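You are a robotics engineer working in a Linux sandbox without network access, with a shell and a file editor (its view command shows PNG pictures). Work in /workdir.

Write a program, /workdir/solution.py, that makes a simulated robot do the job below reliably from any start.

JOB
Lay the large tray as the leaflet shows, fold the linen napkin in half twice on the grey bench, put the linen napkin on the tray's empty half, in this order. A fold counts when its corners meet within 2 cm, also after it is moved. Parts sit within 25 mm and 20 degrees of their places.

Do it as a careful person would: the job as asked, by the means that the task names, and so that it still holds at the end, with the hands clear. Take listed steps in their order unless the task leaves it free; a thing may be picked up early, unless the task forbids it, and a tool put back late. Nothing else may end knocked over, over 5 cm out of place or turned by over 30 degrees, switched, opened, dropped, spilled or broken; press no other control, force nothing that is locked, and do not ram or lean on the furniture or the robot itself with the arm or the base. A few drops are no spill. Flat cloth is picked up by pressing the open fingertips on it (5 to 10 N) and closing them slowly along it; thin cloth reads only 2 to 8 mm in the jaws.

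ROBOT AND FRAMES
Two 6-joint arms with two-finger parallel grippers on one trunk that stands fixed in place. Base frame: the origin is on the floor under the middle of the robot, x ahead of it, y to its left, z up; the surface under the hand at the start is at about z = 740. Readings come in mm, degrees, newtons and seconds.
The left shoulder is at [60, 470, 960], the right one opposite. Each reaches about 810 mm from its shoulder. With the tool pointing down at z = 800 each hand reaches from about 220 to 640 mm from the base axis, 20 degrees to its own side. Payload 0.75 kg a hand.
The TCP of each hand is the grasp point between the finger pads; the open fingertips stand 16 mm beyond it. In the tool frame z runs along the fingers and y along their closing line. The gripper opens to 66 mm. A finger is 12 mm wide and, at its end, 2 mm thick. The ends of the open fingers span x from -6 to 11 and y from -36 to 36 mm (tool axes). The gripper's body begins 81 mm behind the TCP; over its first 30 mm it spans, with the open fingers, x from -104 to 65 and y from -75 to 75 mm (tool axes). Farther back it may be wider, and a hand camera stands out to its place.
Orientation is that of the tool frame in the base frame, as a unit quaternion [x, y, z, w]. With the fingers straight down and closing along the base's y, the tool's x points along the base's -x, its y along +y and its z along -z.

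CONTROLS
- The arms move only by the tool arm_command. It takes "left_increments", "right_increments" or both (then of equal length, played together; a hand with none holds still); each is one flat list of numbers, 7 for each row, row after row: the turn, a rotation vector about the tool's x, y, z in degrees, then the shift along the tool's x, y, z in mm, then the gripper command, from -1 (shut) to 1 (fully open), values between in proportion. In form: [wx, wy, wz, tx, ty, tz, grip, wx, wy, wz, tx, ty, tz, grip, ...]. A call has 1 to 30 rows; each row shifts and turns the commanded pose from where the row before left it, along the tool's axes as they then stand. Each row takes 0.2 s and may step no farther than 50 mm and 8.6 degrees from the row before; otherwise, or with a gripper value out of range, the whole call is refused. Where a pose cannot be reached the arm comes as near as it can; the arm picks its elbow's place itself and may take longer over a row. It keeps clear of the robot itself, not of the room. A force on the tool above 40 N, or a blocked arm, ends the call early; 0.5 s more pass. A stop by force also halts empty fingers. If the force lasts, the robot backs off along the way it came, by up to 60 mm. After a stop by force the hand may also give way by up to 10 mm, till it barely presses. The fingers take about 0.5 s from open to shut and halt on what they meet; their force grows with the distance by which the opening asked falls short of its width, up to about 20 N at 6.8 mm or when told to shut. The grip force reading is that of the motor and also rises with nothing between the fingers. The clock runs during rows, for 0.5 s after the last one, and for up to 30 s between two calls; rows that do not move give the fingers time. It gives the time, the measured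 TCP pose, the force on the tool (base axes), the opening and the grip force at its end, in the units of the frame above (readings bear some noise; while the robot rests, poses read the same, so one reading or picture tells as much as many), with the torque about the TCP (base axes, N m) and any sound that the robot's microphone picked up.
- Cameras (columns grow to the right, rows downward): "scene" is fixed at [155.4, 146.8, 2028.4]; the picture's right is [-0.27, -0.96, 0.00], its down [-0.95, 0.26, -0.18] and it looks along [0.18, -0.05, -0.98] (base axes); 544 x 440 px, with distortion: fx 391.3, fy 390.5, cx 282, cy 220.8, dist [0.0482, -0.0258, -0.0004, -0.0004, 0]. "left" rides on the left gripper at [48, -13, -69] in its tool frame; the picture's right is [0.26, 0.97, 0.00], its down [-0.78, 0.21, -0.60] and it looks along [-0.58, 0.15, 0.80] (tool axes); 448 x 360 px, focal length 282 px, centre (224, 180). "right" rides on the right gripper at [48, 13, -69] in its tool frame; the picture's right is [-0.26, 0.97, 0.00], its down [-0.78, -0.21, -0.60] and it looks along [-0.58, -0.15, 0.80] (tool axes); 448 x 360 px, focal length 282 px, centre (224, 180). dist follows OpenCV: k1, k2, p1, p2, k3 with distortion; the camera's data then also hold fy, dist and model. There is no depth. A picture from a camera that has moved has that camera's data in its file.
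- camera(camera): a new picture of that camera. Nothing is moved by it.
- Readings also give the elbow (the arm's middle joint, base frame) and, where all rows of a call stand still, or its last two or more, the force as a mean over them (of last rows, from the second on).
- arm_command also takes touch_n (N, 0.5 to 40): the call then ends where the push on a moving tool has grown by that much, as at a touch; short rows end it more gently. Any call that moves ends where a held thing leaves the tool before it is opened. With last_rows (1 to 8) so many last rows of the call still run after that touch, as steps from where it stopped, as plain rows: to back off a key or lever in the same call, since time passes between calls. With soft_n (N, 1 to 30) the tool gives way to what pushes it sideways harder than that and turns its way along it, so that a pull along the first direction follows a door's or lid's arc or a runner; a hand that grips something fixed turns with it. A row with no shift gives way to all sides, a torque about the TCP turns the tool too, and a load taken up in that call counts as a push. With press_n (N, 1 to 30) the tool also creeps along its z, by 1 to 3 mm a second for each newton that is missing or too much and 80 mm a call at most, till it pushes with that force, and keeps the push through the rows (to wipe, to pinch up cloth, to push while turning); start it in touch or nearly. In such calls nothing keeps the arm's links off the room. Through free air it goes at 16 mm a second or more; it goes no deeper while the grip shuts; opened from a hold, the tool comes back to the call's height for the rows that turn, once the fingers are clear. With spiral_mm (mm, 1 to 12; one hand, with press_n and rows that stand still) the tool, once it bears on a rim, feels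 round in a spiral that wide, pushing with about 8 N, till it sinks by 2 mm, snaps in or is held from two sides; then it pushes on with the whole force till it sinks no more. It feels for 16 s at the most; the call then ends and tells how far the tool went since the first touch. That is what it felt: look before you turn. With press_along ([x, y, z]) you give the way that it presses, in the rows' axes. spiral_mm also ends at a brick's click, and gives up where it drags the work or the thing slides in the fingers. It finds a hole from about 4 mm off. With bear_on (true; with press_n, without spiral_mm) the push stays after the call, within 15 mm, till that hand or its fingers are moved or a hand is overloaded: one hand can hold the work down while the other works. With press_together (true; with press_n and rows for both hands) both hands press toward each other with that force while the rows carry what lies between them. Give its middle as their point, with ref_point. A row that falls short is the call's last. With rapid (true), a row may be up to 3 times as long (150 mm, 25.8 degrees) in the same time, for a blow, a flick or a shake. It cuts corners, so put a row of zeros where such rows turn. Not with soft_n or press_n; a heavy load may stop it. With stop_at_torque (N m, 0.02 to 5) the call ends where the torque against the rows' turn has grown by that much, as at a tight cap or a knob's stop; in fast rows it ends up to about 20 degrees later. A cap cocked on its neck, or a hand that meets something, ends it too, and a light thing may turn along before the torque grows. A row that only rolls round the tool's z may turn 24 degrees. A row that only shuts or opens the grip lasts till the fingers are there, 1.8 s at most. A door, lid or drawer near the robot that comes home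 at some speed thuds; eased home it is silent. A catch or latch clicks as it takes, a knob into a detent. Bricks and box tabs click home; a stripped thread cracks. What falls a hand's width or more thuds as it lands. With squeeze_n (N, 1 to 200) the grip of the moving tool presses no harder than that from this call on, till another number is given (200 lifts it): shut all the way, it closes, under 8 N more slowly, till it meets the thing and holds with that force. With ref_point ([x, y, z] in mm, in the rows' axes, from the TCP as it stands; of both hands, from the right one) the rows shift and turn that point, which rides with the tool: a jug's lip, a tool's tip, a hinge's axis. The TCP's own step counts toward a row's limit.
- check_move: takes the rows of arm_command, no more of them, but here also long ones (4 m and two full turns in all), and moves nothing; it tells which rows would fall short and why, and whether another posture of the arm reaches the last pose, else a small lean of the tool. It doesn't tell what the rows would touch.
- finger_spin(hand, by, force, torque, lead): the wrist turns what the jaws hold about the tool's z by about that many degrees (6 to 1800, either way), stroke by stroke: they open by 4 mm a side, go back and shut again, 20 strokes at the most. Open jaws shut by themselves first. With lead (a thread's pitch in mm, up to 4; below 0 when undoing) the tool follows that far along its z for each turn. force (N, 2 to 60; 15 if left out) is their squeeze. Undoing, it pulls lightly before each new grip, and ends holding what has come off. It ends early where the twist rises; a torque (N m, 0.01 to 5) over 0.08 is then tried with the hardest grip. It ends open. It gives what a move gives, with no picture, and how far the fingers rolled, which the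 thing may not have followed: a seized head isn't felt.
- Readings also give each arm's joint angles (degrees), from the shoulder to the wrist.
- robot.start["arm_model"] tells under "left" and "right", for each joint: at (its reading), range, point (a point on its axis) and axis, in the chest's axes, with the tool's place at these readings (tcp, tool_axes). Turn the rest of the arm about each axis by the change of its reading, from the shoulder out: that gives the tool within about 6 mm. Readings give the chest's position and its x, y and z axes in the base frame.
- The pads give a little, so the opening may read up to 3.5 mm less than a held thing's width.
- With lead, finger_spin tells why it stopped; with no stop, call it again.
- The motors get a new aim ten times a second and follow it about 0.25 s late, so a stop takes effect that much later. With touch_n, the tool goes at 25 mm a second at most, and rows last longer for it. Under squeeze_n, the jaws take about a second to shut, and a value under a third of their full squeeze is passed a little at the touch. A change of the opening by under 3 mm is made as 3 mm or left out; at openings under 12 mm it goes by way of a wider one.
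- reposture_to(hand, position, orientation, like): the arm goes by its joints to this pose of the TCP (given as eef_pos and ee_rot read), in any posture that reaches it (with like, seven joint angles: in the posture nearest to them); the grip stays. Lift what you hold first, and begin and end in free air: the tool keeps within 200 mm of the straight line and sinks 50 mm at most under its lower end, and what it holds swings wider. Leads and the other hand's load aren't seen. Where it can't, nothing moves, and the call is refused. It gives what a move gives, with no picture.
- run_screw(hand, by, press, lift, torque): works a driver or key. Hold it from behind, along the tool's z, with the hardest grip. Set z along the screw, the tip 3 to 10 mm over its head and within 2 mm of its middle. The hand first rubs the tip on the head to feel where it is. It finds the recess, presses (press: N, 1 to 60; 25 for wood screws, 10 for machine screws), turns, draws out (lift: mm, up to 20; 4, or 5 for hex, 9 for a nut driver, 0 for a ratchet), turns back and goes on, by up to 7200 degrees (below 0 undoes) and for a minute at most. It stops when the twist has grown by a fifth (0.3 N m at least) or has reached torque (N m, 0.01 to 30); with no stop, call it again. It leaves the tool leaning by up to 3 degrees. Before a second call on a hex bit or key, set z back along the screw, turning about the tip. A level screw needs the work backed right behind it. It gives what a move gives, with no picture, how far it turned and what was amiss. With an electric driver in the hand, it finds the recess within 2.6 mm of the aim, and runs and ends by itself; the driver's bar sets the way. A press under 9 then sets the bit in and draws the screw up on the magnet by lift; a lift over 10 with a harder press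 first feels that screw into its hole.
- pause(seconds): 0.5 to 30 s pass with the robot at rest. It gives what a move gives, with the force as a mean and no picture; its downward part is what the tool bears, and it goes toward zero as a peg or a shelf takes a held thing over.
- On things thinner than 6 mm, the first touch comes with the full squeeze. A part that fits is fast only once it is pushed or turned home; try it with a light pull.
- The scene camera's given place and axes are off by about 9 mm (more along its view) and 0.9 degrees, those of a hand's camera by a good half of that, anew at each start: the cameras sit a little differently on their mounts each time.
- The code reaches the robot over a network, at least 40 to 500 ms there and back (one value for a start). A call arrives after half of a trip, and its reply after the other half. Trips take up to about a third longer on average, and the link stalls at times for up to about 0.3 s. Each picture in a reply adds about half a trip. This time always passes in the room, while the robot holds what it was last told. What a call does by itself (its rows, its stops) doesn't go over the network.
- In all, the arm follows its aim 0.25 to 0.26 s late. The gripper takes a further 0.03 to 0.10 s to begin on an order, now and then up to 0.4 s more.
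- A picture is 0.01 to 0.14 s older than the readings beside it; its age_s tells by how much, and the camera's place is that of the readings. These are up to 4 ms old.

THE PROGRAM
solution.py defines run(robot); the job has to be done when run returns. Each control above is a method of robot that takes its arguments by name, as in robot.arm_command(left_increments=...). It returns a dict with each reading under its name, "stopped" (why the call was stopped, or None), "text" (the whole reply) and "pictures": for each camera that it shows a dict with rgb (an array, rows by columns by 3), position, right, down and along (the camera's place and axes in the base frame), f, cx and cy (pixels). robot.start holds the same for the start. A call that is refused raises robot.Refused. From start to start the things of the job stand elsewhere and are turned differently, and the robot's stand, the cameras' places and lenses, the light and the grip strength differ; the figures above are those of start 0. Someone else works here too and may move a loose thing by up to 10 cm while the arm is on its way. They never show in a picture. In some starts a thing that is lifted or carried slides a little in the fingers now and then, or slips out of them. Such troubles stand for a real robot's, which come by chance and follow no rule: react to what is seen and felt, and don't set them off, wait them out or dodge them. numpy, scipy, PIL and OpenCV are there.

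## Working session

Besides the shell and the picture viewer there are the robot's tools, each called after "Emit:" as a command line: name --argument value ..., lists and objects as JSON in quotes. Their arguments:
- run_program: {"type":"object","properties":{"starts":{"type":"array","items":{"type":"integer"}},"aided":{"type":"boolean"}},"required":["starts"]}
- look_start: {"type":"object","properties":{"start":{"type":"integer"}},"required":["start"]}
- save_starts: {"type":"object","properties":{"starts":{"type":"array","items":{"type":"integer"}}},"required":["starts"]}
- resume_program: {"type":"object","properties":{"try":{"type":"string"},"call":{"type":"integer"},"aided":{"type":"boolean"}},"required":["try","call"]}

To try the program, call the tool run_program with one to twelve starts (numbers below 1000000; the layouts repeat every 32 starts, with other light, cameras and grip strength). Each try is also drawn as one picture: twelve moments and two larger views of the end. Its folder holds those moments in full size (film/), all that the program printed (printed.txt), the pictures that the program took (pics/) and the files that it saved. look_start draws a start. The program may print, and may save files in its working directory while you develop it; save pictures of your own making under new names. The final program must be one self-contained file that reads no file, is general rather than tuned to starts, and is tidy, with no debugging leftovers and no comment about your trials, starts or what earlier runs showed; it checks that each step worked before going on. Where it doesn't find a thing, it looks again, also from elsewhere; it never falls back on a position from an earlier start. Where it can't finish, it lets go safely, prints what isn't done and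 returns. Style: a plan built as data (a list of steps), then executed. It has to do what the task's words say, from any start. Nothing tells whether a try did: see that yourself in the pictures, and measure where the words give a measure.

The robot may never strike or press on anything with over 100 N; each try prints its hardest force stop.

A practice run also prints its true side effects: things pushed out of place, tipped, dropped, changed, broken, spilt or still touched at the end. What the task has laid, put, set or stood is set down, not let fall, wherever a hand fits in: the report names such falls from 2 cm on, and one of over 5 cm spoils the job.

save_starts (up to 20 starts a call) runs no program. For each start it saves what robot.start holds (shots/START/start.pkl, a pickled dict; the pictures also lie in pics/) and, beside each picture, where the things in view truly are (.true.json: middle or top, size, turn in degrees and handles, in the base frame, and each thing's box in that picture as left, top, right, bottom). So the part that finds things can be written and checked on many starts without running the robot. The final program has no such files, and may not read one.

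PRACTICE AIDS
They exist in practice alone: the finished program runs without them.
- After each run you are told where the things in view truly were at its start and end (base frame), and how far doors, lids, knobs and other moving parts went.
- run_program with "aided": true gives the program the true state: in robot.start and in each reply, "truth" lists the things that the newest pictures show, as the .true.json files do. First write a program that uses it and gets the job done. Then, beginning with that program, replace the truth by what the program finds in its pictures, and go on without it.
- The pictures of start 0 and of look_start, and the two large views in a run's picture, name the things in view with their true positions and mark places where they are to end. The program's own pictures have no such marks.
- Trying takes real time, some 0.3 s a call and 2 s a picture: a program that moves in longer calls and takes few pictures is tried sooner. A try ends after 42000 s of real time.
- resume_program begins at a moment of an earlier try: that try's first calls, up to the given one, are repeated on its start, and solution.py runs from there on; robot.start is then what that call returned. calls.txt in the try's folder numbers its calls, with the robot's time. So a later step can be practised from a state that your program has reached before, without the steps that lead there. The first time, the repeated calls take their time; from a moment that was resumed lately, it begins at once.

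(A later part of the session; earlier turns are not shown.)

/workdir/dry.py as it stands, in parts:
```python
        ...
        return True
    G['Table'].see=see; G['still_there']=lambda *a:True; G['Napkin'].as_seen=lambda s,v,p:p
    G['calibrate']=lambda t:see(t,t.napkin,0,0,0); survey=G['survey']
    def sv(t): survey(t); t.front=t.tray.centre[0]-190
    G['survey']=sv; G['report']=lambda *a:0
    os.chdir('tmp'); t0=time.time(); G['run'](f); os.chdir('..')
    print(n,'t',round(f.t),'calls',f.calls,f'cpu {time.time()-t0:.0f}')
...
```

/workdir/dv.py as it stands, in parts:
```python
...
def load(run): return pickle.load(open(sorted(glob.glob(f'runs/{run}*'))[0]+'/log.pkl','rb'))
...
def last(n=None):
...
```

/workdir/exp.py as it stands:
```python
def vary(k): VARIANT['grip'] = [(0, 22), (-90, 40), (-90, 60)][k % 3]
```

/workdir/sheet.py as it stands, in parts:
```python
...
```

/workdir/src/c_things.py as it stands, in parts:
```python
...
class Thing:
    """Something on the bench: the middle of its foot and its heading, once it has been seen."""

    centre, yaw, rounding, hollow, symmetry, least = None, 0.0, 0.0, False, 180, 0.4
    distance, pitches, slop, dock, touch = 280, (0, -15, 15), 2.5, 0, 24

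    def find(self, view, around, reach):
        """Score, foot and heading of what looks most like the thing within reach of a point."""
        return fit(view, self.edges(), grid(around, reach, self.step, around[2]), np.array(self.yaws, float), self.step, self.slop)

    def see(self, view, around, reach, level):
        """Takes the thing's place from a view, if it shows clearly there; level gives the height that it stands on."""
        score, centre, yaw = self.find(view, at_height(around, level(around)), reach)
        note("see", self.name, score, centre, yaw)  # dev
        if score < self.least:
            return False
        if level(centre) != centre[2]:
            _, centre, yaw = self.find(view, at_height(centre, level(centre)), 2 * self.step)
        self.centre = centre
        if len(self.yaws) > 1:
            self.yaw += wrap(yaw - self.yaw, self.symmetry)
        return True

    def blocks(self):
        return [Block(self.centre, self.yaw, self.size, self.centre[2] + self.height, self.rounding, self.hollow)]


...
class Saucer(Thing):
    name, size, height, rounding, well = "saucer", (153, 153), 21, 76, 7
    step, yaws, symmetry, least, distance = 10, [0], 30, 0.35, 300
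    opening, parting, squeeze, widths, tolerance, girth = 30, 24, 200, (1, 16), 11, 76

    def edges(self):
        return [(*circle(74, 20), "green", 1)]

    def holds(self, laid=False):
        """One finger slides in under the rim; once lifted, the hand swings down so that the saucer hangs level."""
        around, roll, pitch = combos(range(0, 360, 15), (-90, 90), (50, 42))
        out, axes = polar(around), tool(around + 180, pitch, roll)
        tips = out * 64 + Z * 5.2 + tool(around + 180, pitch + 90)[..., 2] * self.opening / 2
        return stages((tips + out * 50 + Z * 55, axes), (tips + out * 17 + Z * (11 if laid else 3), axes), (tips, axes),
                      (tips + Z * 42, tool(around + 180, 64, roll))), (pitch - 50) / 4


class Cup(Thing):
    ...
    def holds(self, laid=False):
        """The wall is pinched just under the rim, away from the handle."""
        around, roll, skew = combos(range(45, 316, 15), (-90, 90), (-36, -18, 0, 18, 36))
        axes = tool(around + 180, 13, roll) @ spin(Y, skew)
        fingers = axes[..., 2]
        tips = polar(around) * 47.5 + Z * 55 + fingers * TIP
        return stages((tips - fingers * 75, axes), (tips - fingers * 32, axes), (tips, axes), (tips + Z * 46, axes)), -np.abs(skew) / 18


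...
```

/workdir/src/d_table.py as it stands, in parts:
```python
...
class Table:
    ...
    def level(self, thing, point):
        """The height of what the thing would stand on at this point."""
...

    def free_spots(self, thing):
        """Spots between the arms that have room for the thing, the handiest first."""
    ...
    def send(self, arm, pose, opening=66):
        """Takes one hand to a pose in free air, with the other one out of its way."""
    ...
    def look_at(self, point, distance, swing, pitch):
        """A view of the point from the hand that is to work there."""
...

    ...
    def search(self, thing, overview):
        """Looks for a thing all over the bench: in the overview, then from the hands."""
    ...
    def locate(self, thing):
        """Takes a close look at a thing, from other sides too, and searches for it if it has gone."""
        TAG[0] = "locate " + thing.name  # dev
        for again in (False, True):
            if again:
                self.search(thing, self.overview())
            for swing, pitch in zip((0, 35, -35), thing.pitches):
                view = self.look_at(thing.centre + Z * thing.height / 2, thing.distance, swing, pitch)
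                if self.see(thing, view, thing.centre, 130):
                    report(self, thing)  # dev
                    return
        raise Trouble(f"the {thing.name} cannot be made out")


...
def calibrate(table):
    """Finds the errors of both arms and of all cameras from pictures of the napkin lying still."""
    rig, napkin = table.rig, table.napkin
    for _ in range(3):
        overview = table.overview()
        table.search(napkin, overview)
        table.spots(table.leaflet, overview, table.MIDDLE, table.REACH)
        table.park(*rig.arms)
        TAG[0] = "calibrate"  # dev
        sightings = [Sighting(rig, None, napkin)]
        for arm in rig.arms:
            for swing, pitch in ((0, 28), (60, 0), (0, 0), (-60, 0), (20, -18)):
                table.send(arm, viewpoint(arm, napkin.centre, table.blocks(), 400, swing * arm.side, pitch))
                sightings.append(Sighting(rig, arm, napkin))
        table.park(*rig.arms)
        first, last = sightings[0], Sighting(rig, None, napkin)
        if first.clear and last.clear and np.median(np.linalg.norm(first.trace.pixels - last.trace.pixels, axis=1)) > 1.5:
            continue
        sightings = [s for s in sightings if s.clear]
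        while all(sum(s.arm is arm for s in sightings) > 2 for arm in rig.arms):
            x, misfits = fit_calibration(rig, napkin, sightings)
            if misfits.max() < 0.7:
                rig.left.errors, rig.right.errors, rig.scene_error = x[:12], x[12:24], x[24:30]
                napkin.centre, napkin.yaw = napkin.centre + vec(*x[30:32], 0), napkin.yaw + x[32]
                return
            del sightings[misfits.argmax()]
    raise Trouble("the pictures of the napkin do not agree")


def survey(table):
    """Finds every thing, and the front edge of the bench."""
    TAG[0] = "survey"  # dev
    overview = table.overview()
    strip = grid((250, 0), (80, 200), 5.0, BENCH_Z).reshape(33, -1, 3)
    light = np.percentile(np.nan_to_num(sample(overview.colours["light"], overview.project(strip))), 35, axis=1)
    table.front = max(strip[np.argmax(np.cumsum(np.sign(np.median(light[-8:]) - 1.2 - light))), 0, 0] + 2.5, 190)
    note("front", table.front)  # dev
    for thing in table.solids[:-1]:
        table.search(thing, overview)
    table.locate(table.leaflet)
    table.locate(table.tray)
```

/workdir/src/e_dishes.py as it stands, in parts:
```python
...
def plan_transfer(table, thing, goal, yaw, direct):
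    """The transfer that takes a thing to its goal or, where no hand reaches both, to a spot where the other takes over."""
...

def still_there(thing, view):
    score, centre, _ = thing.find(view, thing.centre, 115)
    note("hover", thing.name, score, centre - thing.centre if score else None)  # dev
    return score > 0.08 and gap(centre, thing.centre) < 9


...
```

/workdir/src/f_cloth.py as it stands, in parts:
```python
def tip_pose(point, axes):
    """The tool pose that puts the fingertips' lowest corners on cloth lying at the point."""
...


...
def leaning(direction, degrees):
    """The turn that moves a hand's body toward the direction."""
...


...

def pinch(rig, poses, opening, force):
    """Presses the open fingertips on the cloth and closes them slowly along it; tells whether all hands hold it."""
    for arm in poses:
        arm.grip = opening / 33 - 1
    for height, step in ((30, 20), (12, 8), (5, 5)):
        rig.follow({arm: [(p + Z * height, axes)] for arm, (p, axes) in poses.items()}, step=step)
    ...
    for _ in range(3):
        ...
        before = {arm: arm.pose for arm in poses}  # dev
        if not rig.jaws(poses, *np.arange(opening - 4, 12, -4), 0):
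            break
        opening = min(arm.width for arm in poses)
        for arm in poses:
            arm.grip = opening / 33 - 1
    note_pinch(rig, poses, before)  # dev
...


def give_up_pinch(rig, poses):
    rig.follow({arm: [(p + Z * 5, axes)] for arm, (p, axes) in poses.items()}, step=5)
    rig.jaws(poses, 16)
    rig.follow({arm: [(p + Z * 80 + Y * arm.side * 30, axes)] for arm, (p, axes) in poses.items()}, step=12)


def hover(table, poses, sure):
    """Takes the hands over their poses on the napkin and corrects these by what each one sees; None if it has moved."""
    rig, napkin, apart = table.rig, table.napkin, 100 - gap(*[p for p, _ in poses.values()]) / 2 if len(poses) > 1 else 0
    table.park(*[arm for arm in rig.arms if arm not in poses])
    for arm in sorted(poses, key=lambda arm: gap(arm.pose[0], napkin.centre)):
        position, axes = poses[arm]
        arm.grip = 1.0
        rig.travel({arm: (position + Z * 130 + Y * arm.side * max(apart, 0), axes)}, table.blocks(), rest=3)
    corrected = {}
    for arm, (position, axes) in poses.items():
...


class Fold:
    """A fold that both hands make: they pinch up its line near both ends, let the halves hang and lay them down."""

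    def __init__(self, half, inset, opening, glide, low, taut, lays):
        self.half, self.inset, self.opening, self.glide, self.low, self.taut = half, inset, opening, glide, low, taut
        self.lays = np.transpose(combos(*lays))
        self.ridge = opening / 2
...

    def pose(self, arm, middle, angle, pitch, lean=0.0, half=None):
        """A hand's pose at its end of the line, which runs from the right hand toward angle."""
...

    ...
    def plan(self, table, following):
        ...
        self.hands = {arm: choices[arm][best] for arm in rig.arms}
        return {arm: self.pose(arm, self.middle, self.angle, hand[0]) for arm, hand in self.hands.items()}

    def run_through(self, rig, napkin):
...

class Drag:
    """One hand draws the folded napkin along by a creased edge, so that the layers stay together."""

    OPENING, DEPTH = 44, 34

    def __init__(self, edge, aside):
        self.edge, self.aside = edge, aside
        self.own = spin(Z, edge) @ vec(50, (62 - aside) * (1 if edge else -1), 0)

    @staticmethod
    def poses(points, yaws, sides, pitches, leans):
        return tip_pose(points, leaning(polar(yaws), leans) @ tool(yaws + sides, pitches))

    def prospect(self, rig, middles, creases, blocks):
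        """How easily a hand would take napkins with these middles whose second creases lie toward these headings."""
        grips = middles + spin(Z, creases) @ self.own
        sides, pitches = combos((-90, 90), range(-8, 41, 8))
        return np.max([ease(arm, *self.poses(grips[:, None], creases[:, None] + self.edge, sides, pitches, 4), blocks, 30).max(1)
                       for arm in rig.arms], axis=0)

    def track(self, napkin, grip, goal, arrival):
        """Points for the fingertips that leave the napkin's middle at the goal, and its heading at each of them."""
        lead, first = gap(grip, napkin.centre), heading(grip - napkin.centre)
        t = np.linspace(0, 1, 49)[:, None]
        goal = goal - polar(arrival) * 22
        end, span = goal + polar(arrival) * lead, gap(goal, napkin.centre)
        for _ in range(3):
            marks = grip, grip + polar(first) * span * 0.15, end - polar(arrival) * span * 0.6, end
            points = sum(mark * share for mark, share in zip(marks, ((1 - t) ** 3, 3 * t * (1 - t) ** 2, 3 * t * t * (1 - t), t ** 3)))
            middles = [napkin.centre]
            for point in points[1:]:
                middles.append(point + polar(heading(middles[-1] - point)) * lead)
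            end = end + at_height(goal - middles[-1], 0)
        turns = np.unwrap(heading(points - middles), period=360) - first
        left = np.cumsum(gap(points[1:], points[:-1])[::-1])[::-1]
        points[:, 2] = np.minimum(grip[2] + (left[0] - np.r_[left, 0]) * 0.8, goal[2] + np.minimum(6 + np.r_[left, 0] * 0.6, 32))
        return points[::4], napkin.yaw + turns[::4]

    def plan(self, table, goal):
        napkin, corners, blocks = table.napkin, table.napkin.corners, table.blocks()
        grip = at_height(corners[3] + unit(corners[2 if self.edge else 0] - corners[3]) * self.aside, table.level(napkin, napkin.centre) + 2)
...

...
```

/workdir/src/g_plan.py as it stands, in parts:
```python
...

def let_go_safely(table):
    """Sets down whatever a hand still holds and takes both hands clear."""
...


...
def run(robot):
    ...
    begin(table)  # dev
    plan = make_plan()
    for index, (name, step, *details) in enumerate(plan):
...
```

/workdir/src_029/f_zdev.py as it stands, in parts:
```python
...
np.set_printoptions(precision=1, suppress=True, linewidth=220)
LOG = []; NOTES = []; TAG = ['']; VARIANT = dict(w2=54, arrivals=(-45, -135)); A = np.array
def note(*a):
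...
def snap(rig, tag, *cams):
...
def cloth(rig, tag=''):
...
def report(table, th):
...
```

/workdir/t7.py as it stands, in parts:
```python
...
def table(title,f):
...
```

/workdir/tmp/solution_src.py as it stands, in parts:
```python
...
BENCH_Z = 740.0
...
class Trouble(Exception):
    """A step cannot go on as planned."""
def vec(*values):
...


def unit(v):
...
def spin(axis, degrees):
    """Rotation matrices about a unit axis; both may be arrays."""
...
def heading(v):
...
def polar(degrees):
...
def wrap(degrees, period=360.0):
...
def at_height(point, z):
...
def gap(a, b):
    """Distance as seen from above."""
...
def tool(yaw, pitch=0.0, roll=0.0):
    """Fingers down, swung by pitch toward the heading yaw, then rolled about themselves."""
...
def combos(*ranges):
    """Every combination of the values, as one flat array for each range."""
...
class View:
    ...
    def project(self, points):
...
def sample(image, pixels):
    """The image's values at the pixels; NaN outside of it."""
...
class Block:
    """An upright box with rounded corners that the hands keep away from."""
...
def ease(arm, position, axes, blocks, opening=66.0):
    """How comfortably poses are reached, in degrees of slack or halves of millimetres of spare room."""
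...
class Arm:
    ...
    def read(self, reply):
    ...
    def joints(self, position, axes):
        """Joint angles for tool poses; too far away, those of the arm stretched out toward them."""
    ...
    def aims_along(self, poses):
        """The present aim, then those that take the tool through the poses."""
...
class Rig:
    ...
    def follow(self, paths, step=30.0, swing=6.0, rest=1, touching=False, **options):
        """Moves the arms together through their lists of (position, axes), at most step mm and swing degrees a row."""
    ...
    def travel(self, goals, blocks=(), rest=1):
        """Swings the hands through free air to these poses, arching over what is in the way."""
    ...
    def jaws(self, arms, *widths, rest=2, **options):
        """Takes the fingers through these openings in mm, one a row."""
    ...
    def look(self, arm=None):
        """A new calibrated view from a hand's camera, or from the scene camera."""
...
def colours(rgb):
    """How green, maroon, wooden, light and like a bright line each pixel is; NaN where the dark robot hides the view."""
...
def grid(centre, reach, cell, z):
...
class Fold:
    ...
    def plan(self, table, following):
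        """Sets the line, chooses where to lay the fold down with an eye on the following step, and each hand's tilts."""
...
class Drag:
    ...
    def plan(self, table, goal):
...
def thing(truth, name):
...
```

```bash
cd /workdir && cat > cc.py <<'E'
# how far each corner was drawn in by the pinch, against the final mismatch
from dv import *
import re
def own(l):
    t=thing(l['truth'],'linen napkin'); return None if not t else A(t['own_corners'])[:,:2]
def nums(s): return [float(x) for x in re.findall(r'-?\d+\.?\d*',s)]
R={0:[],1:[]}
for run in sys.argv[1:]:
  for r in last(run):
    s=r.split('start')[1]
    if not glob.glob(r+'/log.pkl'): continue
    L=pickle.load(open(r+'/log.pkl','rb')); N=open(r+'/notes.txt').read().split('\n')
    laid=[i for i,l in enumerate(L) if l['tag']=='laid']
    pos={int(l.split()[1]):k for k,l in enumerate(N) if l.startswith('pic ')}
    for f,i in enumerate(laid[:2]):
        before=N[:pos[i]]; plan=nums([l for l in before if l.startswith('plan fold')][-1])
        mid,ang,end,eang=A(plan[:2]),plan[3],A(plan[4:6]),plan[7]
        p=max(k for k in range(i) if L[k]['tag']=='pinch'); cp=next(own(L[k]) for k in (p,p-1) if own(L[k]) is not None)
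        c0=next(own(L[k]) for k in range(p-2,0,-1) if own(L[k]) is not None)
        j=next((k for k in range(i+1,len(L)) if L[k]['tag'].startswith('locate nap') and own(L[k]) is not None),None)
        if j is None: break
        c=own(L[j]); n0,n1=polar(ang-90)[:2],polar(eang-90)[:2]; way=np.sign((end-c.mean(0))@n1); ahead=n1*way; left=polar(eang)[:2]
        top=((cp-mid)@n0*way<0); B=np.c_[-ahead,left]
        drawn=(cp-c0)@n0*way*np.where(top,1,-1); side=(cp-c0)@polar(ang)[:2]
        pin=[l for l in before if l.startswith('REL pinch')][-2:]; P=[nums(l) for l in pin]
        if f==0:
            lr=(cp-mid)@polar(ang)[:2]>0; upper=top
            for m,q,h in ((lr,P[0],'L'),(~lr,P[1],'R')):
                d=(c[top&m][0]-c[~top&m][0])@B
                R[0].append((run,s,h,int(way),drawn[top&m][0],drawn[~top&m][0],*d,*q[:7]))
        else:
            o=[~top&~upper,~top&upper,top&upper,top&~upper]
            d=(c[top].mean(0)-c[~top].mean(0))@B; dp=(c[upper].mean(0)-c[~upper].mean(0))@B
            R[1].append((run,s,*[drawn[m][0] for m in o],*[side[m][0] for m in o],*d,*dp,P[0][3],P[1][3],P[0][6],P[1][6]))
fmt=lambda r:' '.join(x if isinstance(x,str) else f'{x:5.1f}' for x in r)
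print('F1: way drawn top, bottom | final along, lateral | level0 level1 shift0 shift1 z F w')
for r in R[0]: print(fmt(r))
print('F2: drawn bl bu tu tl | side x4 | top-bottom along tang | upper-lower along tang | shiftL shiftR wL wR')
for r in R[1]: print(fmt(r))
E
python3 cc.py 030
```

```text
F1: way drawn top, bottom | final along, lateral | level0 level1 shift0 shift1 z F w
030 12 L  -1.0  27.8  28.4   2.4  -1.4  -0.2  -0.1  -0.1   0.6   1.1  18.0   1.8
030 12 R  -1.0  28.8  27.5  -3.6  -2.0   0.1   0.2  -0.6  -1.2   0.2  18.0   1.8
030 13 L  -1.0  22.1  21.0  -0.5   1.9   0.1   0.0   1.5   1.6   1.2  16.0   1.8
030 13 R  -1.0  21.1  25.9   1.7   1.5   0.0   0.1   0.0   1.4   0.0  17.0   1.5
030 14 L   1.0  27.9  28.1  11.1   0.9  -0.0  -0.2   0.4   1.0  -0.1  15.0   1.7
030 14 R   1.0  23.9  24.1   9.2   0.4   0.1   0.1   0.0   1.2   0.4  18.0   1.7
030 15 L   1.0  26.2  25.0   0.7   1.2  -0.1  -0.4   0.4   1.3  -0.2  15.0   1.5
030 15 R   1.0  21.2  22.0  -2.2   0.4   0.1   0.2   0.3  -1.3   0.1  20.0   1.7
030 32 L   1.0  22.9  21.0   1.9   0.5   0.2   0.3   0.9   1.7   0.3  16.0   1.5
030 32 R   1.0  24.9  20.0   0.7   1.2   0.2   0.3   1.3   1.6   1.5  20.0   1.5
030 33 L  -1.0  20.1  21.0   5.3  -0.6   0.2   0.2   0.7  -0.4   0.5  18.0   1.7
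030 33 R  -1.0  19.1  20.0   1.5  -1.7  -0.0   0.1  -0.6   0.2  -0.4  20.0   3.4
030 34 L   1.0  24.0  20.2  -1.3   2.9   0.0   0.0   0.5   0.5  -0.3  17.0   1.6
030 34 R   1.0  26.0  24.2  -2.3   2.8   0.1  -0.1   1.0   0.8   0.1  17.0   1.6
030 35 L   1.0  28.0  25.0   2.6   4.2   0.0  -0.0   0.7   1.0  -0.1  13.0   1.6
030 35 R   1.0  29.0  20.0   7.6   4.7   0.2   0.0   1.5   5.8   0.9  16.0   1.7
030 36 L  -1.0  27.1  26.1   3.2  -4.3  -0.1  -0.1  -0.1   0.2   0.3  18.0   1.6
030 36 R  -1.0  27.1  24.1  -5.3  -3.5   0.1  -0.3   0.5  -0.3  -0.1  15.0   2.0
030 37 L   1.0  27.0  22.0   1.0   0.3   0.1   0.0   1.3   1.3   0.1  17.0   1.7
030 37 R   1.0  27.0  19.0  -5.3   0.6   0.2   0.1   1.1   1.3   1.1  17.0   1.7
F2: drawn bl bu tu tl | side x4 | top-bottom along tang | upper-lower along tang | shiftL shiftR wL wR
030 12  33.5  35.0  29.3  29.6   0.6   2.2  -3.9  -4.9   8.5 -10.5   0.5   2.5   2.7  -1.3   3.1   2.1
030 13  30.0  31.5  30.7  36.9  -4.3  -2.6  -5.9  -2.1  -2.0   1.5  -4.0   5.5   2.1   0.7   1.8   1.8
030 14  26.9  28.7  33.0  30.8  -0.9   4.7  -3.6  -0.0   3.0   0.3   0.2  10.9   1.5   2.4   2.0   3.5
030 15  31.1  33.5  33.5  32.5   3.6   6.3  -2.1  -1.9   8.0  -1.1  -6.0   4.7   2.2   2.3   2.0   2.1
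030 32  36.8  31.6  29.4  28.4   5.2   0.9  -1.5  -1.3  11.0  -2.2  -1.5   1.7   0.7   1.7   1.9   1.9
030 33  36.3  34.1  32.7  33.1  10.4   9.9   2.1   4.3   9.0  -5.0  -4.0   6.0   3.2   2.8   2.0   3.8
030 34  50.1  43.0  29.9  30.0  12.4  13.8  -2.6  -1.6  14.5  -8.5  -3.5   3.5   1.0   3.2   2.3   2.0
030 35  35.9  30.2  27.9  28.9   3.3  -2.1  -1.8  -1.9  10.5  -1.3  -3.6   7.7   2.2   1.6   5.1   2.1
030 36  35.2  36.0  28.8  31.5   4.0   6.9 -10.9  -9.1  12.5 -12.0  -1.5   1.0   2.1   1.6   4.3   2.0
030 37  34.7  37.9  30.6  31.8   5.3   9.1  -5.3  -4.6  13.5  -6.0  -3.5   2.0   2.9   3.3   1.7   2.0
```

```bash
cd /workdir && grep -n "^pic" runs/030_start13/notes.txt | sed -n '44,66p' | cut -d: -f2 | tr '\n' ';'; python3 vw.py 030 13 3 1.2 51:60
```

```text
pic 43 right pinch None;pic 44 right hang None;pic 45 right laid None;pic 46 right locate napkin None;pic 47 right locate napkin None;pic 48 left hover napkin None;pic 49 right hover napkin None;pic 50 left pinch None;pic 51 right pinch None;pic 52 right hang None;pic 53 right laid None;pic 54 right locate napkin None;pic 55 right locate tray None;pic 56 right locate napkin None;pic 57 right hover napkin None;pic 58 right locate napkin None;pic 59 right hover napkin None;pic 60 right pinch None;pic 61 right drawn None;pic 62 right locate napkin None;pic 63 scene final None;
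```

View /workdir/tmp/a.png

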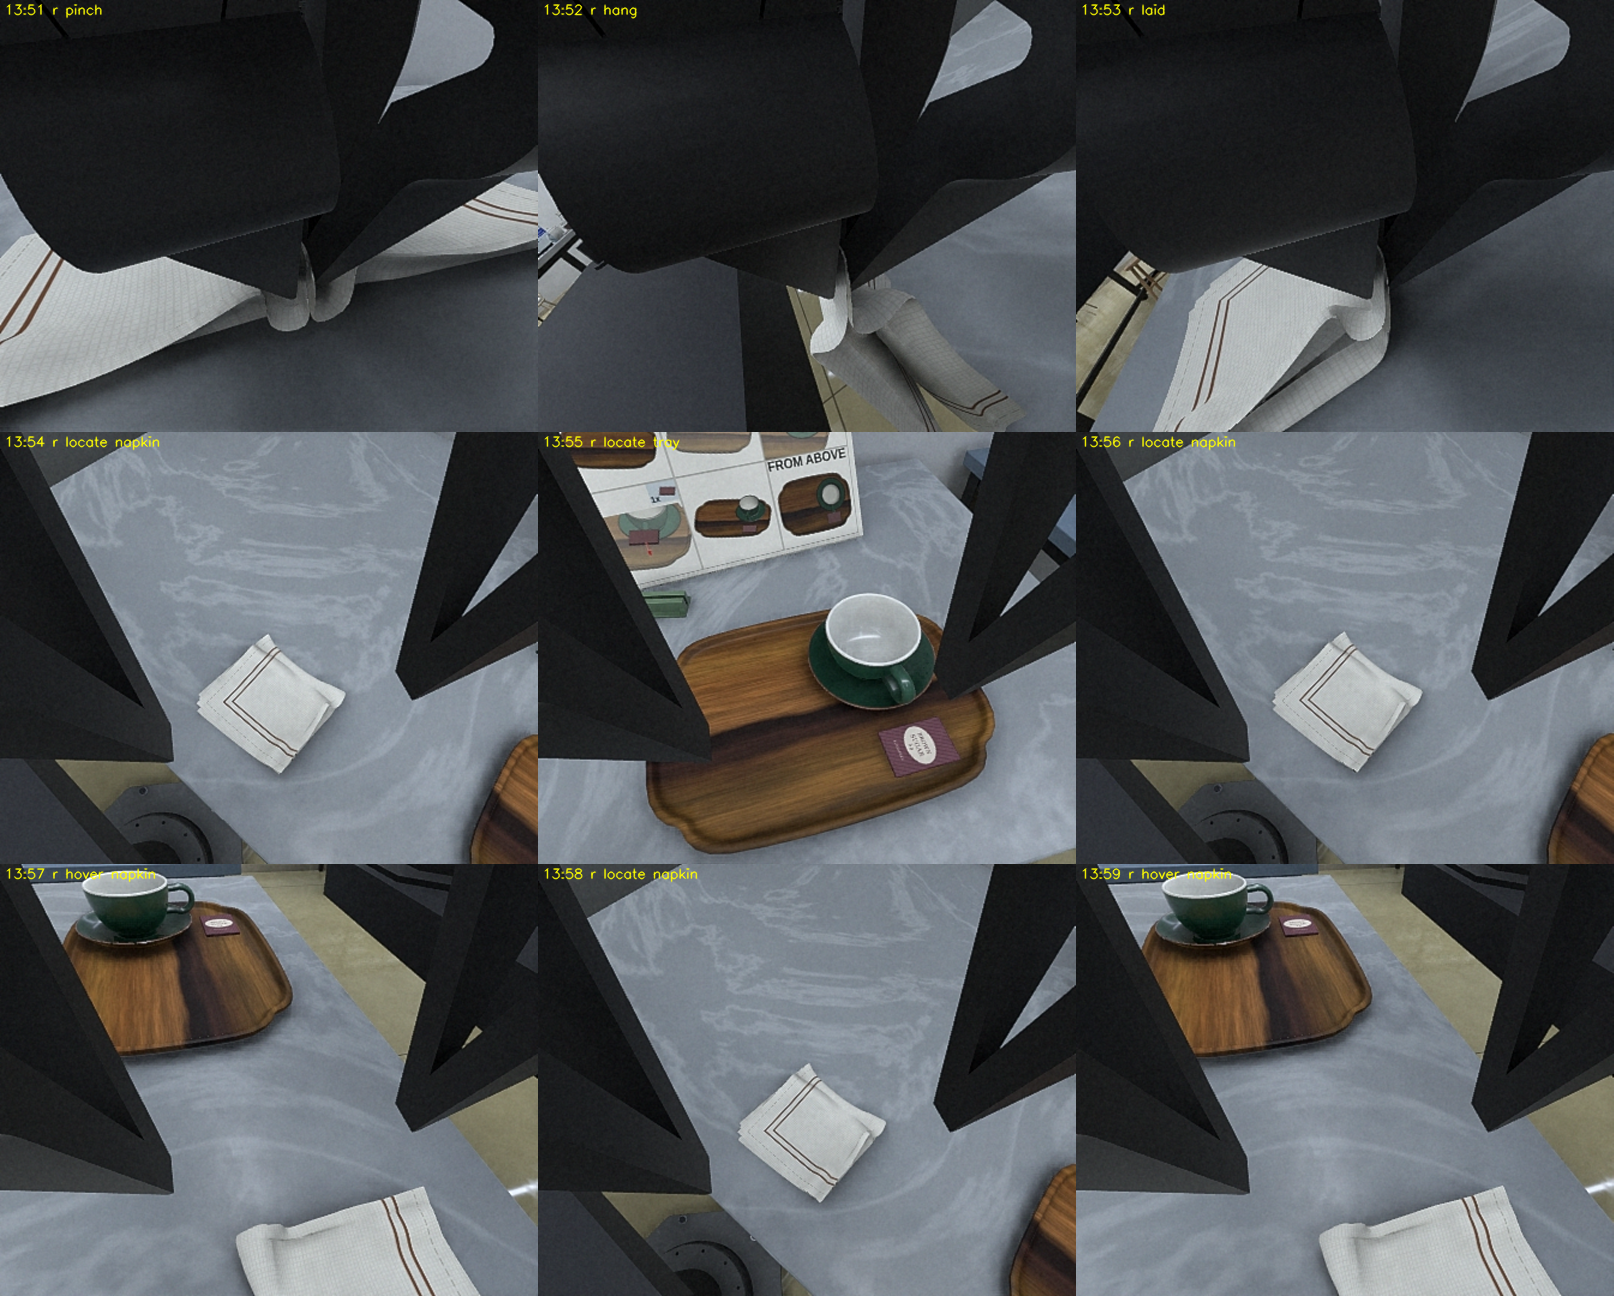

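```bash
cd /workdir && cp -r src src_030 && python3 - <<'E'
import re
def sub(path, old, new, n=1):
    s=open(path).read(); assert s.count(old)>=1, (path, old); assert n!=1 or s.count(old)==1,(path,old,s.count(old)); open(path,'w').write(s.replace(old,new))
# cup higher over the saucer
sub('src/c_things.py', "(tips, axes), (tips + Z * 46, axes)), -np.abs(skew) / 18", "(tips, axes),\n                      (tips + Z * (68 if laid else 46), axes)), -np.abs(skew) / 18")
sub('src/c_things.py', '''    def blocks(self):
        return [Block(self.centre, self.yaw, self.size, self.centre[2] + self.height, self.rounding, self.hollow)]
''', '''    def still_there(self, view):
        score, centre, _ = self.find(view, self.centre, 115)
        note("hover", self.name, score, centre - self.centre if score else None)  # dev
        return score > 0.08 and gap(centre, self.centre) < 9

    def sits(self, goal, yaw, leeway):
        askew = abs(wrap(self.yaw - yaw, self.symmetry))
        note("bring", self.name, self.centre, self.yaw, "goal", goal, "off", gap(self.centre, goal), askew)  # dev
        return gap(self.centre, goal) < self.tolerance + leeway and askew <= max(11 + leeway, self.free_turn)

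    def blocks(self):
        return [Block(self.centre, self.yaw, self.size, self.centre[2] + self.height, self.rounding, self.hollow)]
''')
sub('src/c_things.py', "distance, pitches, slop, dock, touch = 280, (0, -15, 15), 2.5, 0, 24", "distance, pitches, slop, dock, touch, free_turn = 280, (0, -15, 15), 2.5, 0, 24, 0")
sub('src/c_things.py', "step, yaws, symmetry, least, distance = 10, [0], 30, 0.35, 300", "step, yaws, symmetry, free_turn, least, distance = 10, [0], 30, 180, 0.35, 300")
# locate returns its view
sub('src/d_table.py', '''"""Takes a close look at a thing, from other sides too, and searches for it if it has gone."""''', '''"""Takes a close look at a thing, from other sides too, and searches for it if it has gone; returns the view."""''')
sub('src/d_table.py', "report(self, thing)  # dev\n                    return\n", "report(self, thing)  # dev\n                    return view\n")
s=open('src/d_table.py').read(); i=s.index('def survey(table):')
open('src/d_table.py','w').write(s[:i]+'''def front_edge(table):
    """The x of the bench's front edge: the first long step in brightness ahead of the robot."""
    tray = table.tray
    nearest = tray.centre[0] - tray.size[0] / 2
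    TAG[0] = "front"  # dev
    for aside, pitch in ((60, -25), (-40, -15), (140, -35)):
        view = table.look_at(vec(nearest - 30, tray.centre[1] + aside, BENCH_Z), 330, 0, pitch)
        strip = grid((nearest - 65, tray.centre[1] + aside), (55, 180), 2.5, BENCH_Z).reshape(45, -1, 3)
        light = sample(view.colours["light"], view.project(strip))
        steps = (np.abs(np.nanmedian(np.c_[light[4:] - light[:-4], np.zeros(41)], axis=1)) * np.isfinite(light[:-4]).mean(1))
        note("front", strip[2 + steps.argmax(), 0, 0], steps.max(), steps.round(1))  # dev
        if steps.max() > 0.25:
            return strip[2 + steps.argmax(), 0, 0] - 4
    return nearest - 30


def survey(table):
    """Finds every thing, and the front edge of the bench."""
    TAG[0] = "survey"  # dev
    overview = table.overview()
    for thing in table.solids[:-1]:
        table.search(thing, overview)
    table.locate(table.leaflet)
    table.locate(table.tray)
    table.front = front_edge(table)
''')
s=open('src/e_dishes.py').read(); i=s.index('def still_there(thing, view):')
open('src/e_dishes.py','w').write(s[:i]+'''def first_amiss(table, parts, leeway):
    """The first of the parts, given as (thing, its place), that is not seen to sit at its place, and that place."""
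    *earlier, (latest, _) = parts
    table.locate(latest)
    view = table.locate(table.tray) if table.level(latest, latest.centre) > BENCH_Z else None
    for thing, place in earlier:
        if view and not thing.still_there(view):
            table.locate(thing)
    for thing, place in parts:
        if not thing.sits(*place(table), leeway if thing is latest else 6):
            return thing, *place(table)
    return None


def lay(table, *parts):
    """Sets the last of the parts at its place, and corrects it and the earlier ones till all are seen to sit right."""
    rig, cup, doubted, relayed = table.rig, table.cup, None, {table.sachet}
    for attempt in range(12):
        amiss = first_amiss(table, parts, np.clip(attempt - 3, 0, 6))
        if not amiss:
            return
        thing, goal, yaw = amiss
        if thing is table.saucer and gap(cup.centre, thing.centre) < 110:
            spots = [spot for spot in (table.tray.spot(-85, 0), *table.free_spots(cup)) if gap(spot, thing.centre) > 145]
            thing, goal, yaw = cup, spots[0], cup.yaw
        transfer = plan_transfer(table, thing, goal, yaw, thing in relayed)
        note("plan", thing.name, transfer.arm.name, transfer.goal, transfer.yaw, "ease", transfer.ease, "tool", transfer.taking[2][1][:, 2].round(2).tolist(), transfer.putting[2][1][:, 2].round(2).tolist())  # dev
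        table.send(transfer.arm, transfer.taking[0], thing.opening)
        TAG[0] = "hover " + thing.name  # dev
        if thing.still_there(rig.look(transfer.arm)) or doubted is not None and gap(doubted, thing.centre) < 4:
            transfer.run(rig)
            doubted = None
            relayed |= set() if transfer.goal is goal else {thing}
        else:
            doubted = thing.centre
        if thing is not parts[-1][0]:
            table.locate(thing)
    raise Trouble(f"the {thing.name} does not sit at its place")
''')
# cloth
sub('src/f_cloth.py', '''def pinch(rig, poses, opening, force):
    """Presses the open fingertips on the cloth and closes them slowly along it; tells whether all hands hold it."""
''', '''def close_slowly(rig, poses, opening, drift):
    """Shuts the pressed fingers; the hands drift by this vector for each millimetre that they close."""
    widths, rows = (opening, *np.arange(opening - 4, 12, -4), 0, 0, 0), {}
    for arm, (position, axes) in poses.items():
        pressed, first, *aims = arm.aims_along([(position + drift * (opening - width), axes) for width in widths])
        rows[arm] = [(pressed[0] + aim[0] - first[0], pressed[1] @ first[1].T @ aim[1], width / 33 - 1) for aim, width in zip(aims, widths[1:])]
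    return rig.send(rows)


def pinch(rig, poses, opening, force, drift):
    """Presses the open fingertips on the cloth and closes them slowly along it; tells whether all hands hold it."""
''')
sub('src/f_cloth.py', '''        if not rig.jaws(poses, *np.arange(opening - 4, 12, -4), 0):
            break
        opening = min(arm.width for arm in poses)
        for arm in poses:
''', '''        if not close_slowly(rig, poses, opening, drift):
            break
        closed = opening - min(arm.width for arm in poses)
        poses, opening = {arm: (p + drift * closed, axes) for arm, (p, axes) in poses.items()}, opening - closed
        for arm in poses:
''')
sub('src/f_cloth.py', '''def give_up_pinch(rig, poses):
    rig.follow({arm: [(p + Z * 5, axes)] for arm, (p, axes) in poses.items()}, step=5)
''', '''def give_up_pinch(rig, arms):
    poses = {arm: arm.pose for arm in arms}
    rig.follow({arm: [(p + Z * 5, axes)] for arm, (p, axes) in poses.items()}, step=5)
''')
sub('src/f_cloth.py', '''    rig, napkin, apart = table.rig, table.napkin, 100 - gap(*[p for p, _ in poses.values()]) / 2 if len(poses) > 1 else 0
''', '''    rig, napkin = table.rig, table.napkin
''')
sub('src/f_cloth.py', '''        arm.grip = 1.0
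        rig.travel({arm: (position + Z * 130 + Y * arm.side * max(apart, 0), axes)}, table.blocks(), rest=3)
''', '''        backward = unit(at_height(axes[:, 0], 0))
        arm.grip, behind = 1.0, (position - napkin.centre) @ backward
        rig.travel({arm: (position + Z * 130 + backward * np.clip(100 - behind, 0, 70), axes)}, table.blocks(), rest=3)
''')
sub('src/f_cloth.py', '''    def __init__(self, half, inset, opening, glide, low, taut, lays):
        self.half, self.inset, self.opening, self.glide, self.low, self.taut = half, inset, opening, glide, low, taut
''', '''    force, drift = 11, np.zeros(3)

    def __init__(self, half, inset, opening, biases, glide, low, taut, lays):
        self.half, self.inset, self.opening, self.biases = half, inset, opening, biases
        self.glide, self.low, self.taut = glide, low, taut
''')
sub('src/f_cloth.py', '''        return {arm: self.pose(arm, self.middle, self.angle, hand[0]) for arm, hand in self.hands.items()}
''', '''        upper_half = spin(Z, self.angle - self.end_angle) @ -self.ahead
        return {arm: self.pose(arm, self.middle + upper_half * bias, self.angle, self.hands[arm][0]) for arm, bias in zip(rig.arms, self.biases)}
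''')
s=open('src/f_cloth.py').read(); i=s.index('class Drag:')
open('src/f_cloth.py','w').write(s[:i]+'''class Drag:
    """One hand draws the folded napkin along by its closed corner, so that the layers stay together.

    One fingertip pins all layers down while the other one ploughs the crease up against it."""

    opening, force, depth, aside = 44, 5, 34, 22

    @staticmethod
    def poses(points, yaws, sides, pitches, leans):
        return tip_pose(points, leaning(polar(yaws), leans) @ tool(yaws + sides, pitches))

    def prospect(self, rig, middles, creases, blocks):
        """How easily a hand would take napkins with these middles whose second creases lie toward these headings."""
        grips = middles + spin(Z, creases) @ vec(50, self.aside - 62, 0)
        sides, pitches = combos((-90, 90), range(-8, 41, 8))
        return np.max([ease(arm, *self.poses(grips[:, None], creases[:, None], sides, pitches, 4), blocks, 30).max(1)
                       for arm in rig.arms], axis=0)

    @staticmethod
    def track(napkin, grip, goal, arrival):
        """Points for the fingertips that leave the napkin's middle at the goal, and its heading at each of them."""
        lead, first = gap(grip, napkin.centre), heading(grip - napkin.centre)
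        t = np.linspace(0, 1, 49)[:, None]
        goal = goal - polar(arrival) * 10
        end, span = goal + polar(arrival) * lead, gap(goal, napkin.centre)
        for _ in range(3):
            marks = grip, grip + polar(first) * span * 0.15, end - polar(arrival) * span * 0.6, end
            points = sum(mark * share for mark, share in zip(marks, ((1 - t) ** 3, 3 * t * (1 - t) ** 2, 3 * t * t * (1 - t), t ** 3)))
            middles = [napkin.centre]
            for point in points[1:]:
                middles.append(point + polar(heading(middles[-1] - point)) * lead)
            end = end + at_height(goal - middles[-1], 0)
        turns = np.unwrap(heading(points - middles), period=360) - first
        left = np.cumsum(gap(points[1:], points[:-1])[::-1])[::-1]
        points[:, 2] = np.minimum(grip[2] + (left[0] - np.r_[left, 0]) * 0.8, goal[2] + np.minimum(6 + np.r_[left, 0] * 0.6, 32))
        return points[::4], napkin.yaw + turns[::4]

    def plan(self, table, goal):
        napkin, corners, blocks = table.napkin, table.napkin.corners, table.blocks()
        outward = polar(napkin.yaw)
        grip = corners[3] + unit(corners[0] - corners[3]) * self.aside - outward * self.depth
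        grip[2] = table.level(napkin, napkin.centre) + 2
        sides, first, last, lean = combos((-90, 90), range(-32, 41, 8), range(-32, 41, 8), (10, 20, 30))
        options = []
        for askew in (0, -15, 15, -30, 30):
            points, yaws = self.track(napkin, grip, goal, table.tray.yaw - 55 + askew)
            t = np.linspace(0, 1, len(points))[:, None]
            pitches, leans = first + (last - first) * t, np.interp(t, (0, 0.2), (VARIANT["lean"], 10)) + (lean - 10) * t
            poses = self.poses(points[:, None], yaws[:, None], sides, pitches, leans)
            start = poses[0][0] + outward * self.opening / 2, poses[1][0]
            for arm in table.rig.arms:
                smooth = np.abs(np.diff(arm.joints(*poses), axis=0)).max((0, 2)) < 90
                eases = np.where(smooth, np.minimum(ease(arm, *poses, blocks, 30).min(0), ease(arm, *start, blocks)), -99)
                merits = np.minimum(eases, 6) - np.abs(pitches - 8).mean(0) / 30 + lean / 15 - abs(askew) / 5
                best = merits.argmax()
                options.append((merits[best], eases[best], arm, list(zip(poses[0][:, best], poses[1][:, best])), yaws[-1]))
                if arm.side < 0 and not askew: note("option", askew, arm.name, eases[best], sides[best], first[best], last[best], lean[best], yaws[-1])  # dev
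        _, easiest, self.arm, self.path, self.yaw = max(options, key=lambda option: option[0])
        note("option taken", self.arm.name, easiest, self.yaw)  # dev
        if easiest < 0:
            raise Trouble("no hand can draw the napkin onto the tray")
        self.goal, self.drift = goal, -outward * VARIANT["drift"]
        return {self.arm: (self.path[0][0] + outward * self.opening / 2, self.path[0][1])}

    def run_through(self, rig, napkin):
        arm, (position, axes) = self.arm, self.path[-1]
        stopped = rig.follow({arm: self.path[1:]}, step=16)
        note("REL drawn", arm.width, stopped); snap(rig, "drawn", arm.name); cloth(rig, "drawn")  # dev
        held = arm.width > 0.7 and not stopped
        position, axes = (position, axes) if held else arm.pose
        rig.jaws([arm], 14)
        rig.follow({arm: [(position + polar(self.yaw) * 24 + Z * z, axes) for z in (2, 80)]}, step=10)
        if held:
            napkin.centre, napkin.yaw = self.goal, self.yaw
        return held
''')
s=open('src/g_plan.py').read(); i=s.index('def let_go_safely')
open('src/g_plan.py','w').write('''

def take_napkin(table, action, aim):
    """Pinches the napkin where the action's plan says, looking again and trying again where that is needed."""
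    rig, napkin, opening, doubted = table.rig, table.napkin, action.opening, None
    for _ in range(6):
        poses = hover(table, action.plan(table, aim), doubted is not None and gap(doubted, napkin.centre) < 4)
        doubted = None if poses else napkin.centre
        if poses:
            held = pinch(rig, poses, opening, action.force, action.drift)
            snap(rig, "pinch", *[arm.name for arm in poses]); cloth(rig, "pinch")  # dev
            if not held:
                give_up_pinch(rig, poses)
            elif action.run_through(rig, napkin):
                return table.locate(napkin)
            opening = max(opening, 56)
        table.locate(napkin)
    raise Trouble("the napkin cannot be picked up")


def fold(table, action, following):
    table.locate(table.napkin)
    take_napkin(table, action, following)
    close_up(table)  # dev


def put_napkin(table, action, right, back):
    table.locate(table.tray)
    table.locate(table.napkin)
    goal = table.tray.spot(right, back)
    take_napkin(table, action, goal)
    note("RESULT carry", table.napkin.centre - goal, table.napkin.yaw)  # dev
    if gap(table.napkin.centre, goal) > 25:
        raise Trouble("the napkin lies off the middle of the tray's empty half")


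def saucer_place(table):
    return table.tray.spot(88, 39), 0


def cup_place(table):
    """The cup stands in the saucer's well with its handle toward the robot."""
    return table.saucer.centre + Z * 4, table.tray.yaw + 180


def sachet_place(table):
    """The sachet goes a little farther forward where the saucer would leave no room for a finger."""
    spot, backward = table.tray.spot(86, -79), polar(table.tray.yaw)
    return spot - backward * np.clip(117 - (table.saucer.centre - spot) @ backward, 0, 10), table.tray.yaw + 90


def make_plan(table):
    """The job as a list of steps: what each does in words, its function and what that is given."""
    saucer, cup, sachet = (table.saucer, saucer_place), (table.cup, cup_place), (table.sachet, sachet_place)
    first = Fold(half=124, inset=16, opening=40, biases=(2, 1.5), glide=60, low=7, taut=1,
                 lays=(range(360, 461, 20), range(-120, 161, 20), (-115, -105, -95, -85, -75, -65)))
    second = Fold(half=48, inset=VARIANT["inset"], opening=54, biases=(4.2, 2.4), glide=100, low=13, taut=2,
                  lays=(range(380, 501, 15), range(-60, 161, 20), (-15, 0, 15)))
    drag = Drag()
    return [
        ("calibrate the arms and the cameras", calibrate),
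        ("find the things on the bench", survey),
        ("set the saucer on the tray", lay, saucer),
        ("set the cup on the saucer", lay, saucer, cup),
        ("lay the sugar sachet in front of the saucer", lay, saucer, cup, sachet),
        ("fold the napkin in half", fold, first, second),
        ("fold the napkin in half again", fold, second, drag),
        ("put the napkin on the tray's empty half", put_napkin, drag, -83, 0),
    ]


'''+s[i:].replace("plan = make_plan()","plan = make_plan(table)"))
sub('src/f_zdev.py',"VARIANT = dict(w2=54, arrivals=(-45, -135))","VARIANT = dict(inset=13, lean=2, drift=0.55)")
open('src/f_zdev.py','a').write('''def close_up(table):
    napkin = table.napkin
    if napkin.folds == 2:
        TAG[0] = 'close up'
        table.look_at(napkin.centre * 0.5 + napkin.corners[1] * 0.5, 210, 0, -10); TAG[0] = ''
''')
open('exp.py','w').write("def vary(k): VARIANT.update(inset=(13, 16)[k % 2], lean=(1.5, 3.5)[k // 2 % 2])\n")
sub('dry.py',"G['still_there']=lambda *a:True;","G['Thing'].still_there=lambda *a:True; G['front_edge']=lambda t:t.tray.centre[0]-194;")
sub('dry.py',"; survey=G['survey']\n    def sv(t): survey(t); t.front=t.tray.centre[0]-190\n    G['survey']=sv; G['report']","\n    G['report']")
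E
./mk.sh exp.py && time python3 dry.py 0 1 2 3 4 5 6 7 8 9 10 11 12 13 14 15 2>&1 | grep -v "plan s\|plan cup" | cut -c1-170
```

```text
0 t 329 calls 123 cpu 12
     plan fold [400. -50. 740.] 92.05 to [380.  80. 740.] 15.0 [-4. 30.  0.] [ 8. 30. 30.] ease 9.0
     plan fold [367.1 128.3 740. ] 105.0 to [380. -60. 740.] 105.0 [32. 30. 30.] [36. 30. 30.] ease 9.0
     option 0 right 9.37 -90.0 8.0 8.0 30.0 -12.8
     option taken right 9.37 -12.8
call 110 right slack -1.2 dq 6 [396. -27. 917.]
1 t 332 calls 122 cpu 9
     plan fold [450. -50. 740.] 92.05 to [ 400. -120.  740.] 165.0 [ 12. -30.  10.] [  0. -30. -20.] ease 8.94
     plan fold [412.2 -74.6 740. ] 75.0 to [410. -40. 740.] 90.0 [32. 30. 20.] [32. 30. 30.] ease 9.0
     option 0 right 9.37 -90.0 8.0 8.0 30.0 -8.74
     option taken right 9.37 -8.74
call 109 right slack -1.4 dq 6 [381.  13. 910.]
2 t 315 calls 120 cpu 9
     plan fold [450.  50. 740.] 92.05 to [400.  60. 740.] 5.0 [  0.  30. -20.] [12. 30. 20.] ease 9.0
     plan fold [395.9 106.8 740. ] 95.0 to [410.  20. 740.] 90.0 [32. 30. 30.] [32. 30. 20.] ease 9.0
     option 0 right 8.47 -90.0 0.0 8.0 30.0 -9.01
     option taken right 8.47 -9.01
3 t 338 calls 126 cpu 9
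     plan fold [343. 234. 740.] 89.59 to [400.  80. 740.] 5.0 [ -4.  30. -10.] [24. 30. 20.] ease 6.28
     plan fold [395.9 126.8 740. ] 95.0 to [380. 120. 740.] 75.0 [32. 30. 30.] [32. 30. 20.] ease 9.0
     option 0 right 6.18 90.0 24.0 0.0 30.0 -9.81
     option taken right 6.18 -9.81
call 99 right slack -1.2 dq 6 [394. -30. 916.]
4 t 309 calls 112 cpu 9
     plan fold [ 481. -106.  740.] 92.45 to [ 400. -120.  740.] 165.0 [ 16. -30.  20.] [  0. -30. -20.] ease 8.77
     plan fold [412.9 -71.7 740. ] 75.0 to [410. -40. 740.] 90.0 [32. 30. 20.] [32. 30. 30.] ease 9.0
     option 0 right 9.37 -90.0 8.0 8.0 30.0 -8.21
     option taken right 9.37 -8.21
call 111 right slack -1.3 dq 6 [368.  -7. 917.]
5 t 335 calls 123 cpu 11
     plan fold [400.   0. 740.] 92.05 to [380.  80. 740.] 15.0 [-4. 30.  0.] [ 8. 30. 30.] ease 9.0
     plan fold [367.8 125.4 740. ] 105.0 to [380. -20. 740.] 90.0 [32. 30. 30.] [32. 30. 30.] ease 8.98
     option 0 right 9.37 -90.0 8.0 8.0 30.0 -11.06
     option taken right 9.37 -11.06
call 97 right slack -1.2 dq 6 [394. -30. 916.]
6 t 300 calls 110 cpu 9
     plan fold [ 450. -100.  740.] 92.05 to [ 400. -120.  740.] 165.0 [ 12. -30.  10.] [  0. -30. -20.] ease 8.87
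     plan fold [412.2 -74.6 740. ] 75.0 to [410. -40. 740.] 90.0 [32. 30. 20.] [32. 30. 30.] ease 9.0
     option 0 right 9.37 -90.0 8.0 8.0 30.0 -8.21
     option taken right 9.37 -8.21
call 89 right slack -1.2 dq 6 [397. -27. 917.]
7 t 289 calls 102 cpu 8
     plan fold [ 450. -150.  740.] 92.05 to [ 400. -120.  740.] 175.0 [ 20. -30.  10.] [ -4. -30. -20.] ease 6.39
     plan fold [404.4 -70.2 740. ] 85.0 to [410. -40. 740.] 90.0 [32. 30. 20.] [32. 30. 30.] ease 9.0
     option 0 right 9.37 -90.0 8.0 8.0 30.0 -7.65
     option taken right 9.37 -7.65
call 99 right slack -1.3 dq 6 [395. -30. 916.]
8 t 306 calls 111 cpu 10
     plan fold [450. -50. 740.] 92.05 to [ 400. -120.  740.] 165.0 [ 12. -30.  10.] [  0. -30. -20.] ease 8.99
     plan fold [412.9 -71.7 740. ] 75.0 to [410. -40. 740.] 90.0 [32. 30. 20.] [32. 30. 30.] ease 9.0
     option 0 right 9.37 -90.0 8.0 8.0 30.0 -8.74
     option taken right 9.37 -8.74
call 109 right slack -1.4 dq 6 [379.  10. 909.]
9 t 317 calls 120 cpu 10
     plan fold [442.  42. 740.] 95.32 to [400.  60. 740.] 5.0 [  0.  30. -20.] [12. 30. 20.] ease 9.0
     plan fold [395.6 109.8 740. ] 95.0 to [410.  20. 740.] 90.0 [32. 30. 30.] [32. 30. 20.] ease 9.0
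     option 0 right 6.87 -90.0 0.0 8.0 30.0 -9.01
     option taken right 6.87 -9.01
10 t 331 calls 123 cpu 12
     plan fold [381. -53. 740.] 87.14 to [380.  80. 740.] 15.0 [-4. 30.  0.] [ 8. 30. 30.] ease 9.0
     plan fold [367.8 125.4 740. ] 105.0 to [380. -60. 740.] 105.0 [32. 30. 30.] [32. 30. 30.] ease 8.98
     option 0 right 9.37 -90.0 8.0 8.0 30.0 -12.8
     option taken right 9.37 -12.8
call 109 right slack -1.3 dq 6 [366. -10. 916.]
11 t 329 calls 121 cpu 12
     plan fold [386.  16. 740.] 93.08 to [380.  80. 740.] 15.0 [-4. 30.  0.] [ 8. 30. 30.] ease 9.0
     plan fold [367.8 125.4 740. ] 105.0 to [380. -20. 740.] 90.0 [32. 30. 30.] [32. 30. 30.] ease 8.96
     option 0 right 9.37 -90.0 8.0 8.0 30.0 -11.06
     option taken right 9.37 -11.06
call 99 right slack -1.2 dq 6 [396. -27. 917.]
12 t 303 calls 112 cpu 9
     plan fold [489. -82. 740.] 100.27 to [ 400. -120.  740.] 165.0 [ 12. -30.  10.] [  0. -30. -20.] ease 8.88
     plan fold [412.9 -71.7 740. ] 75.0 to [410. -40. 740.] 90.0 [32. 30. 20.] [32. 30. 30.] ease 9.0
     option 0 right 9.37 -90.0 8.0 8.0 30.0 -8.21
     option taken right 9.37 -8.21
call 100 right slack -1.2 dq 6 [396. -27. 917.]
13 t 305 calls 113 cpu 9
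     plan fold [466. -80. 740.] 93.9 to [ 400. -120.  740.] 165.0 [ 12. -30.  10.] [  0. -30. -20.] ease 9.0
     plan fold [412.9 -71.7 740. ] 75.0 to [410. -40. 740.] 90.0 [32. 30. 20.] [32. 30. 30.] ease 9.0
     option 0 right 9.37 -90.0 8.0 8.0 30.0 -8.21
     option taken right 9.37 -8.21
14 t 338 calls 124 cpu 12
     plan fold [375. -53. 740.] 85.91 to [380.  80. 740.] 15.0 [-4. 30.  0.] [ 8. 30. 30.] ease 9.0
     plan fold [367.1 128.3 740. ] 105.0 to [380. -60. 740.] 105.0 [32. 30. 30.] [36. 30. 30.] ease 9.0
     option 0 right 9.37 -90.0 8.0 8.0 30.0 -12.8
     option taken right 9.37 -12.8
call 111 right slack -1.4 dq 6 [379.  10. 909.]
15 t 323 calls 122 cpu 10
     plan fold [450.  50. 740.] 92.05 to [400.  60. 740.] 5.0 [  0.  30. -20.] [12. 30. 20.] ease 9.0
     plan fold [395.6 109.8 740. ] 95.0 to [410.  20. 740.] 90.0 [32. 30. 30.] [32. 30. 20.] ease 9.0
     option 0 right 6.9 -90.0 0.0 8.0 30.0 -9.01
     option taken right 6.9 -9.01
real	2m45.155s
user	2m39.078s
sys	0m5.348s
```

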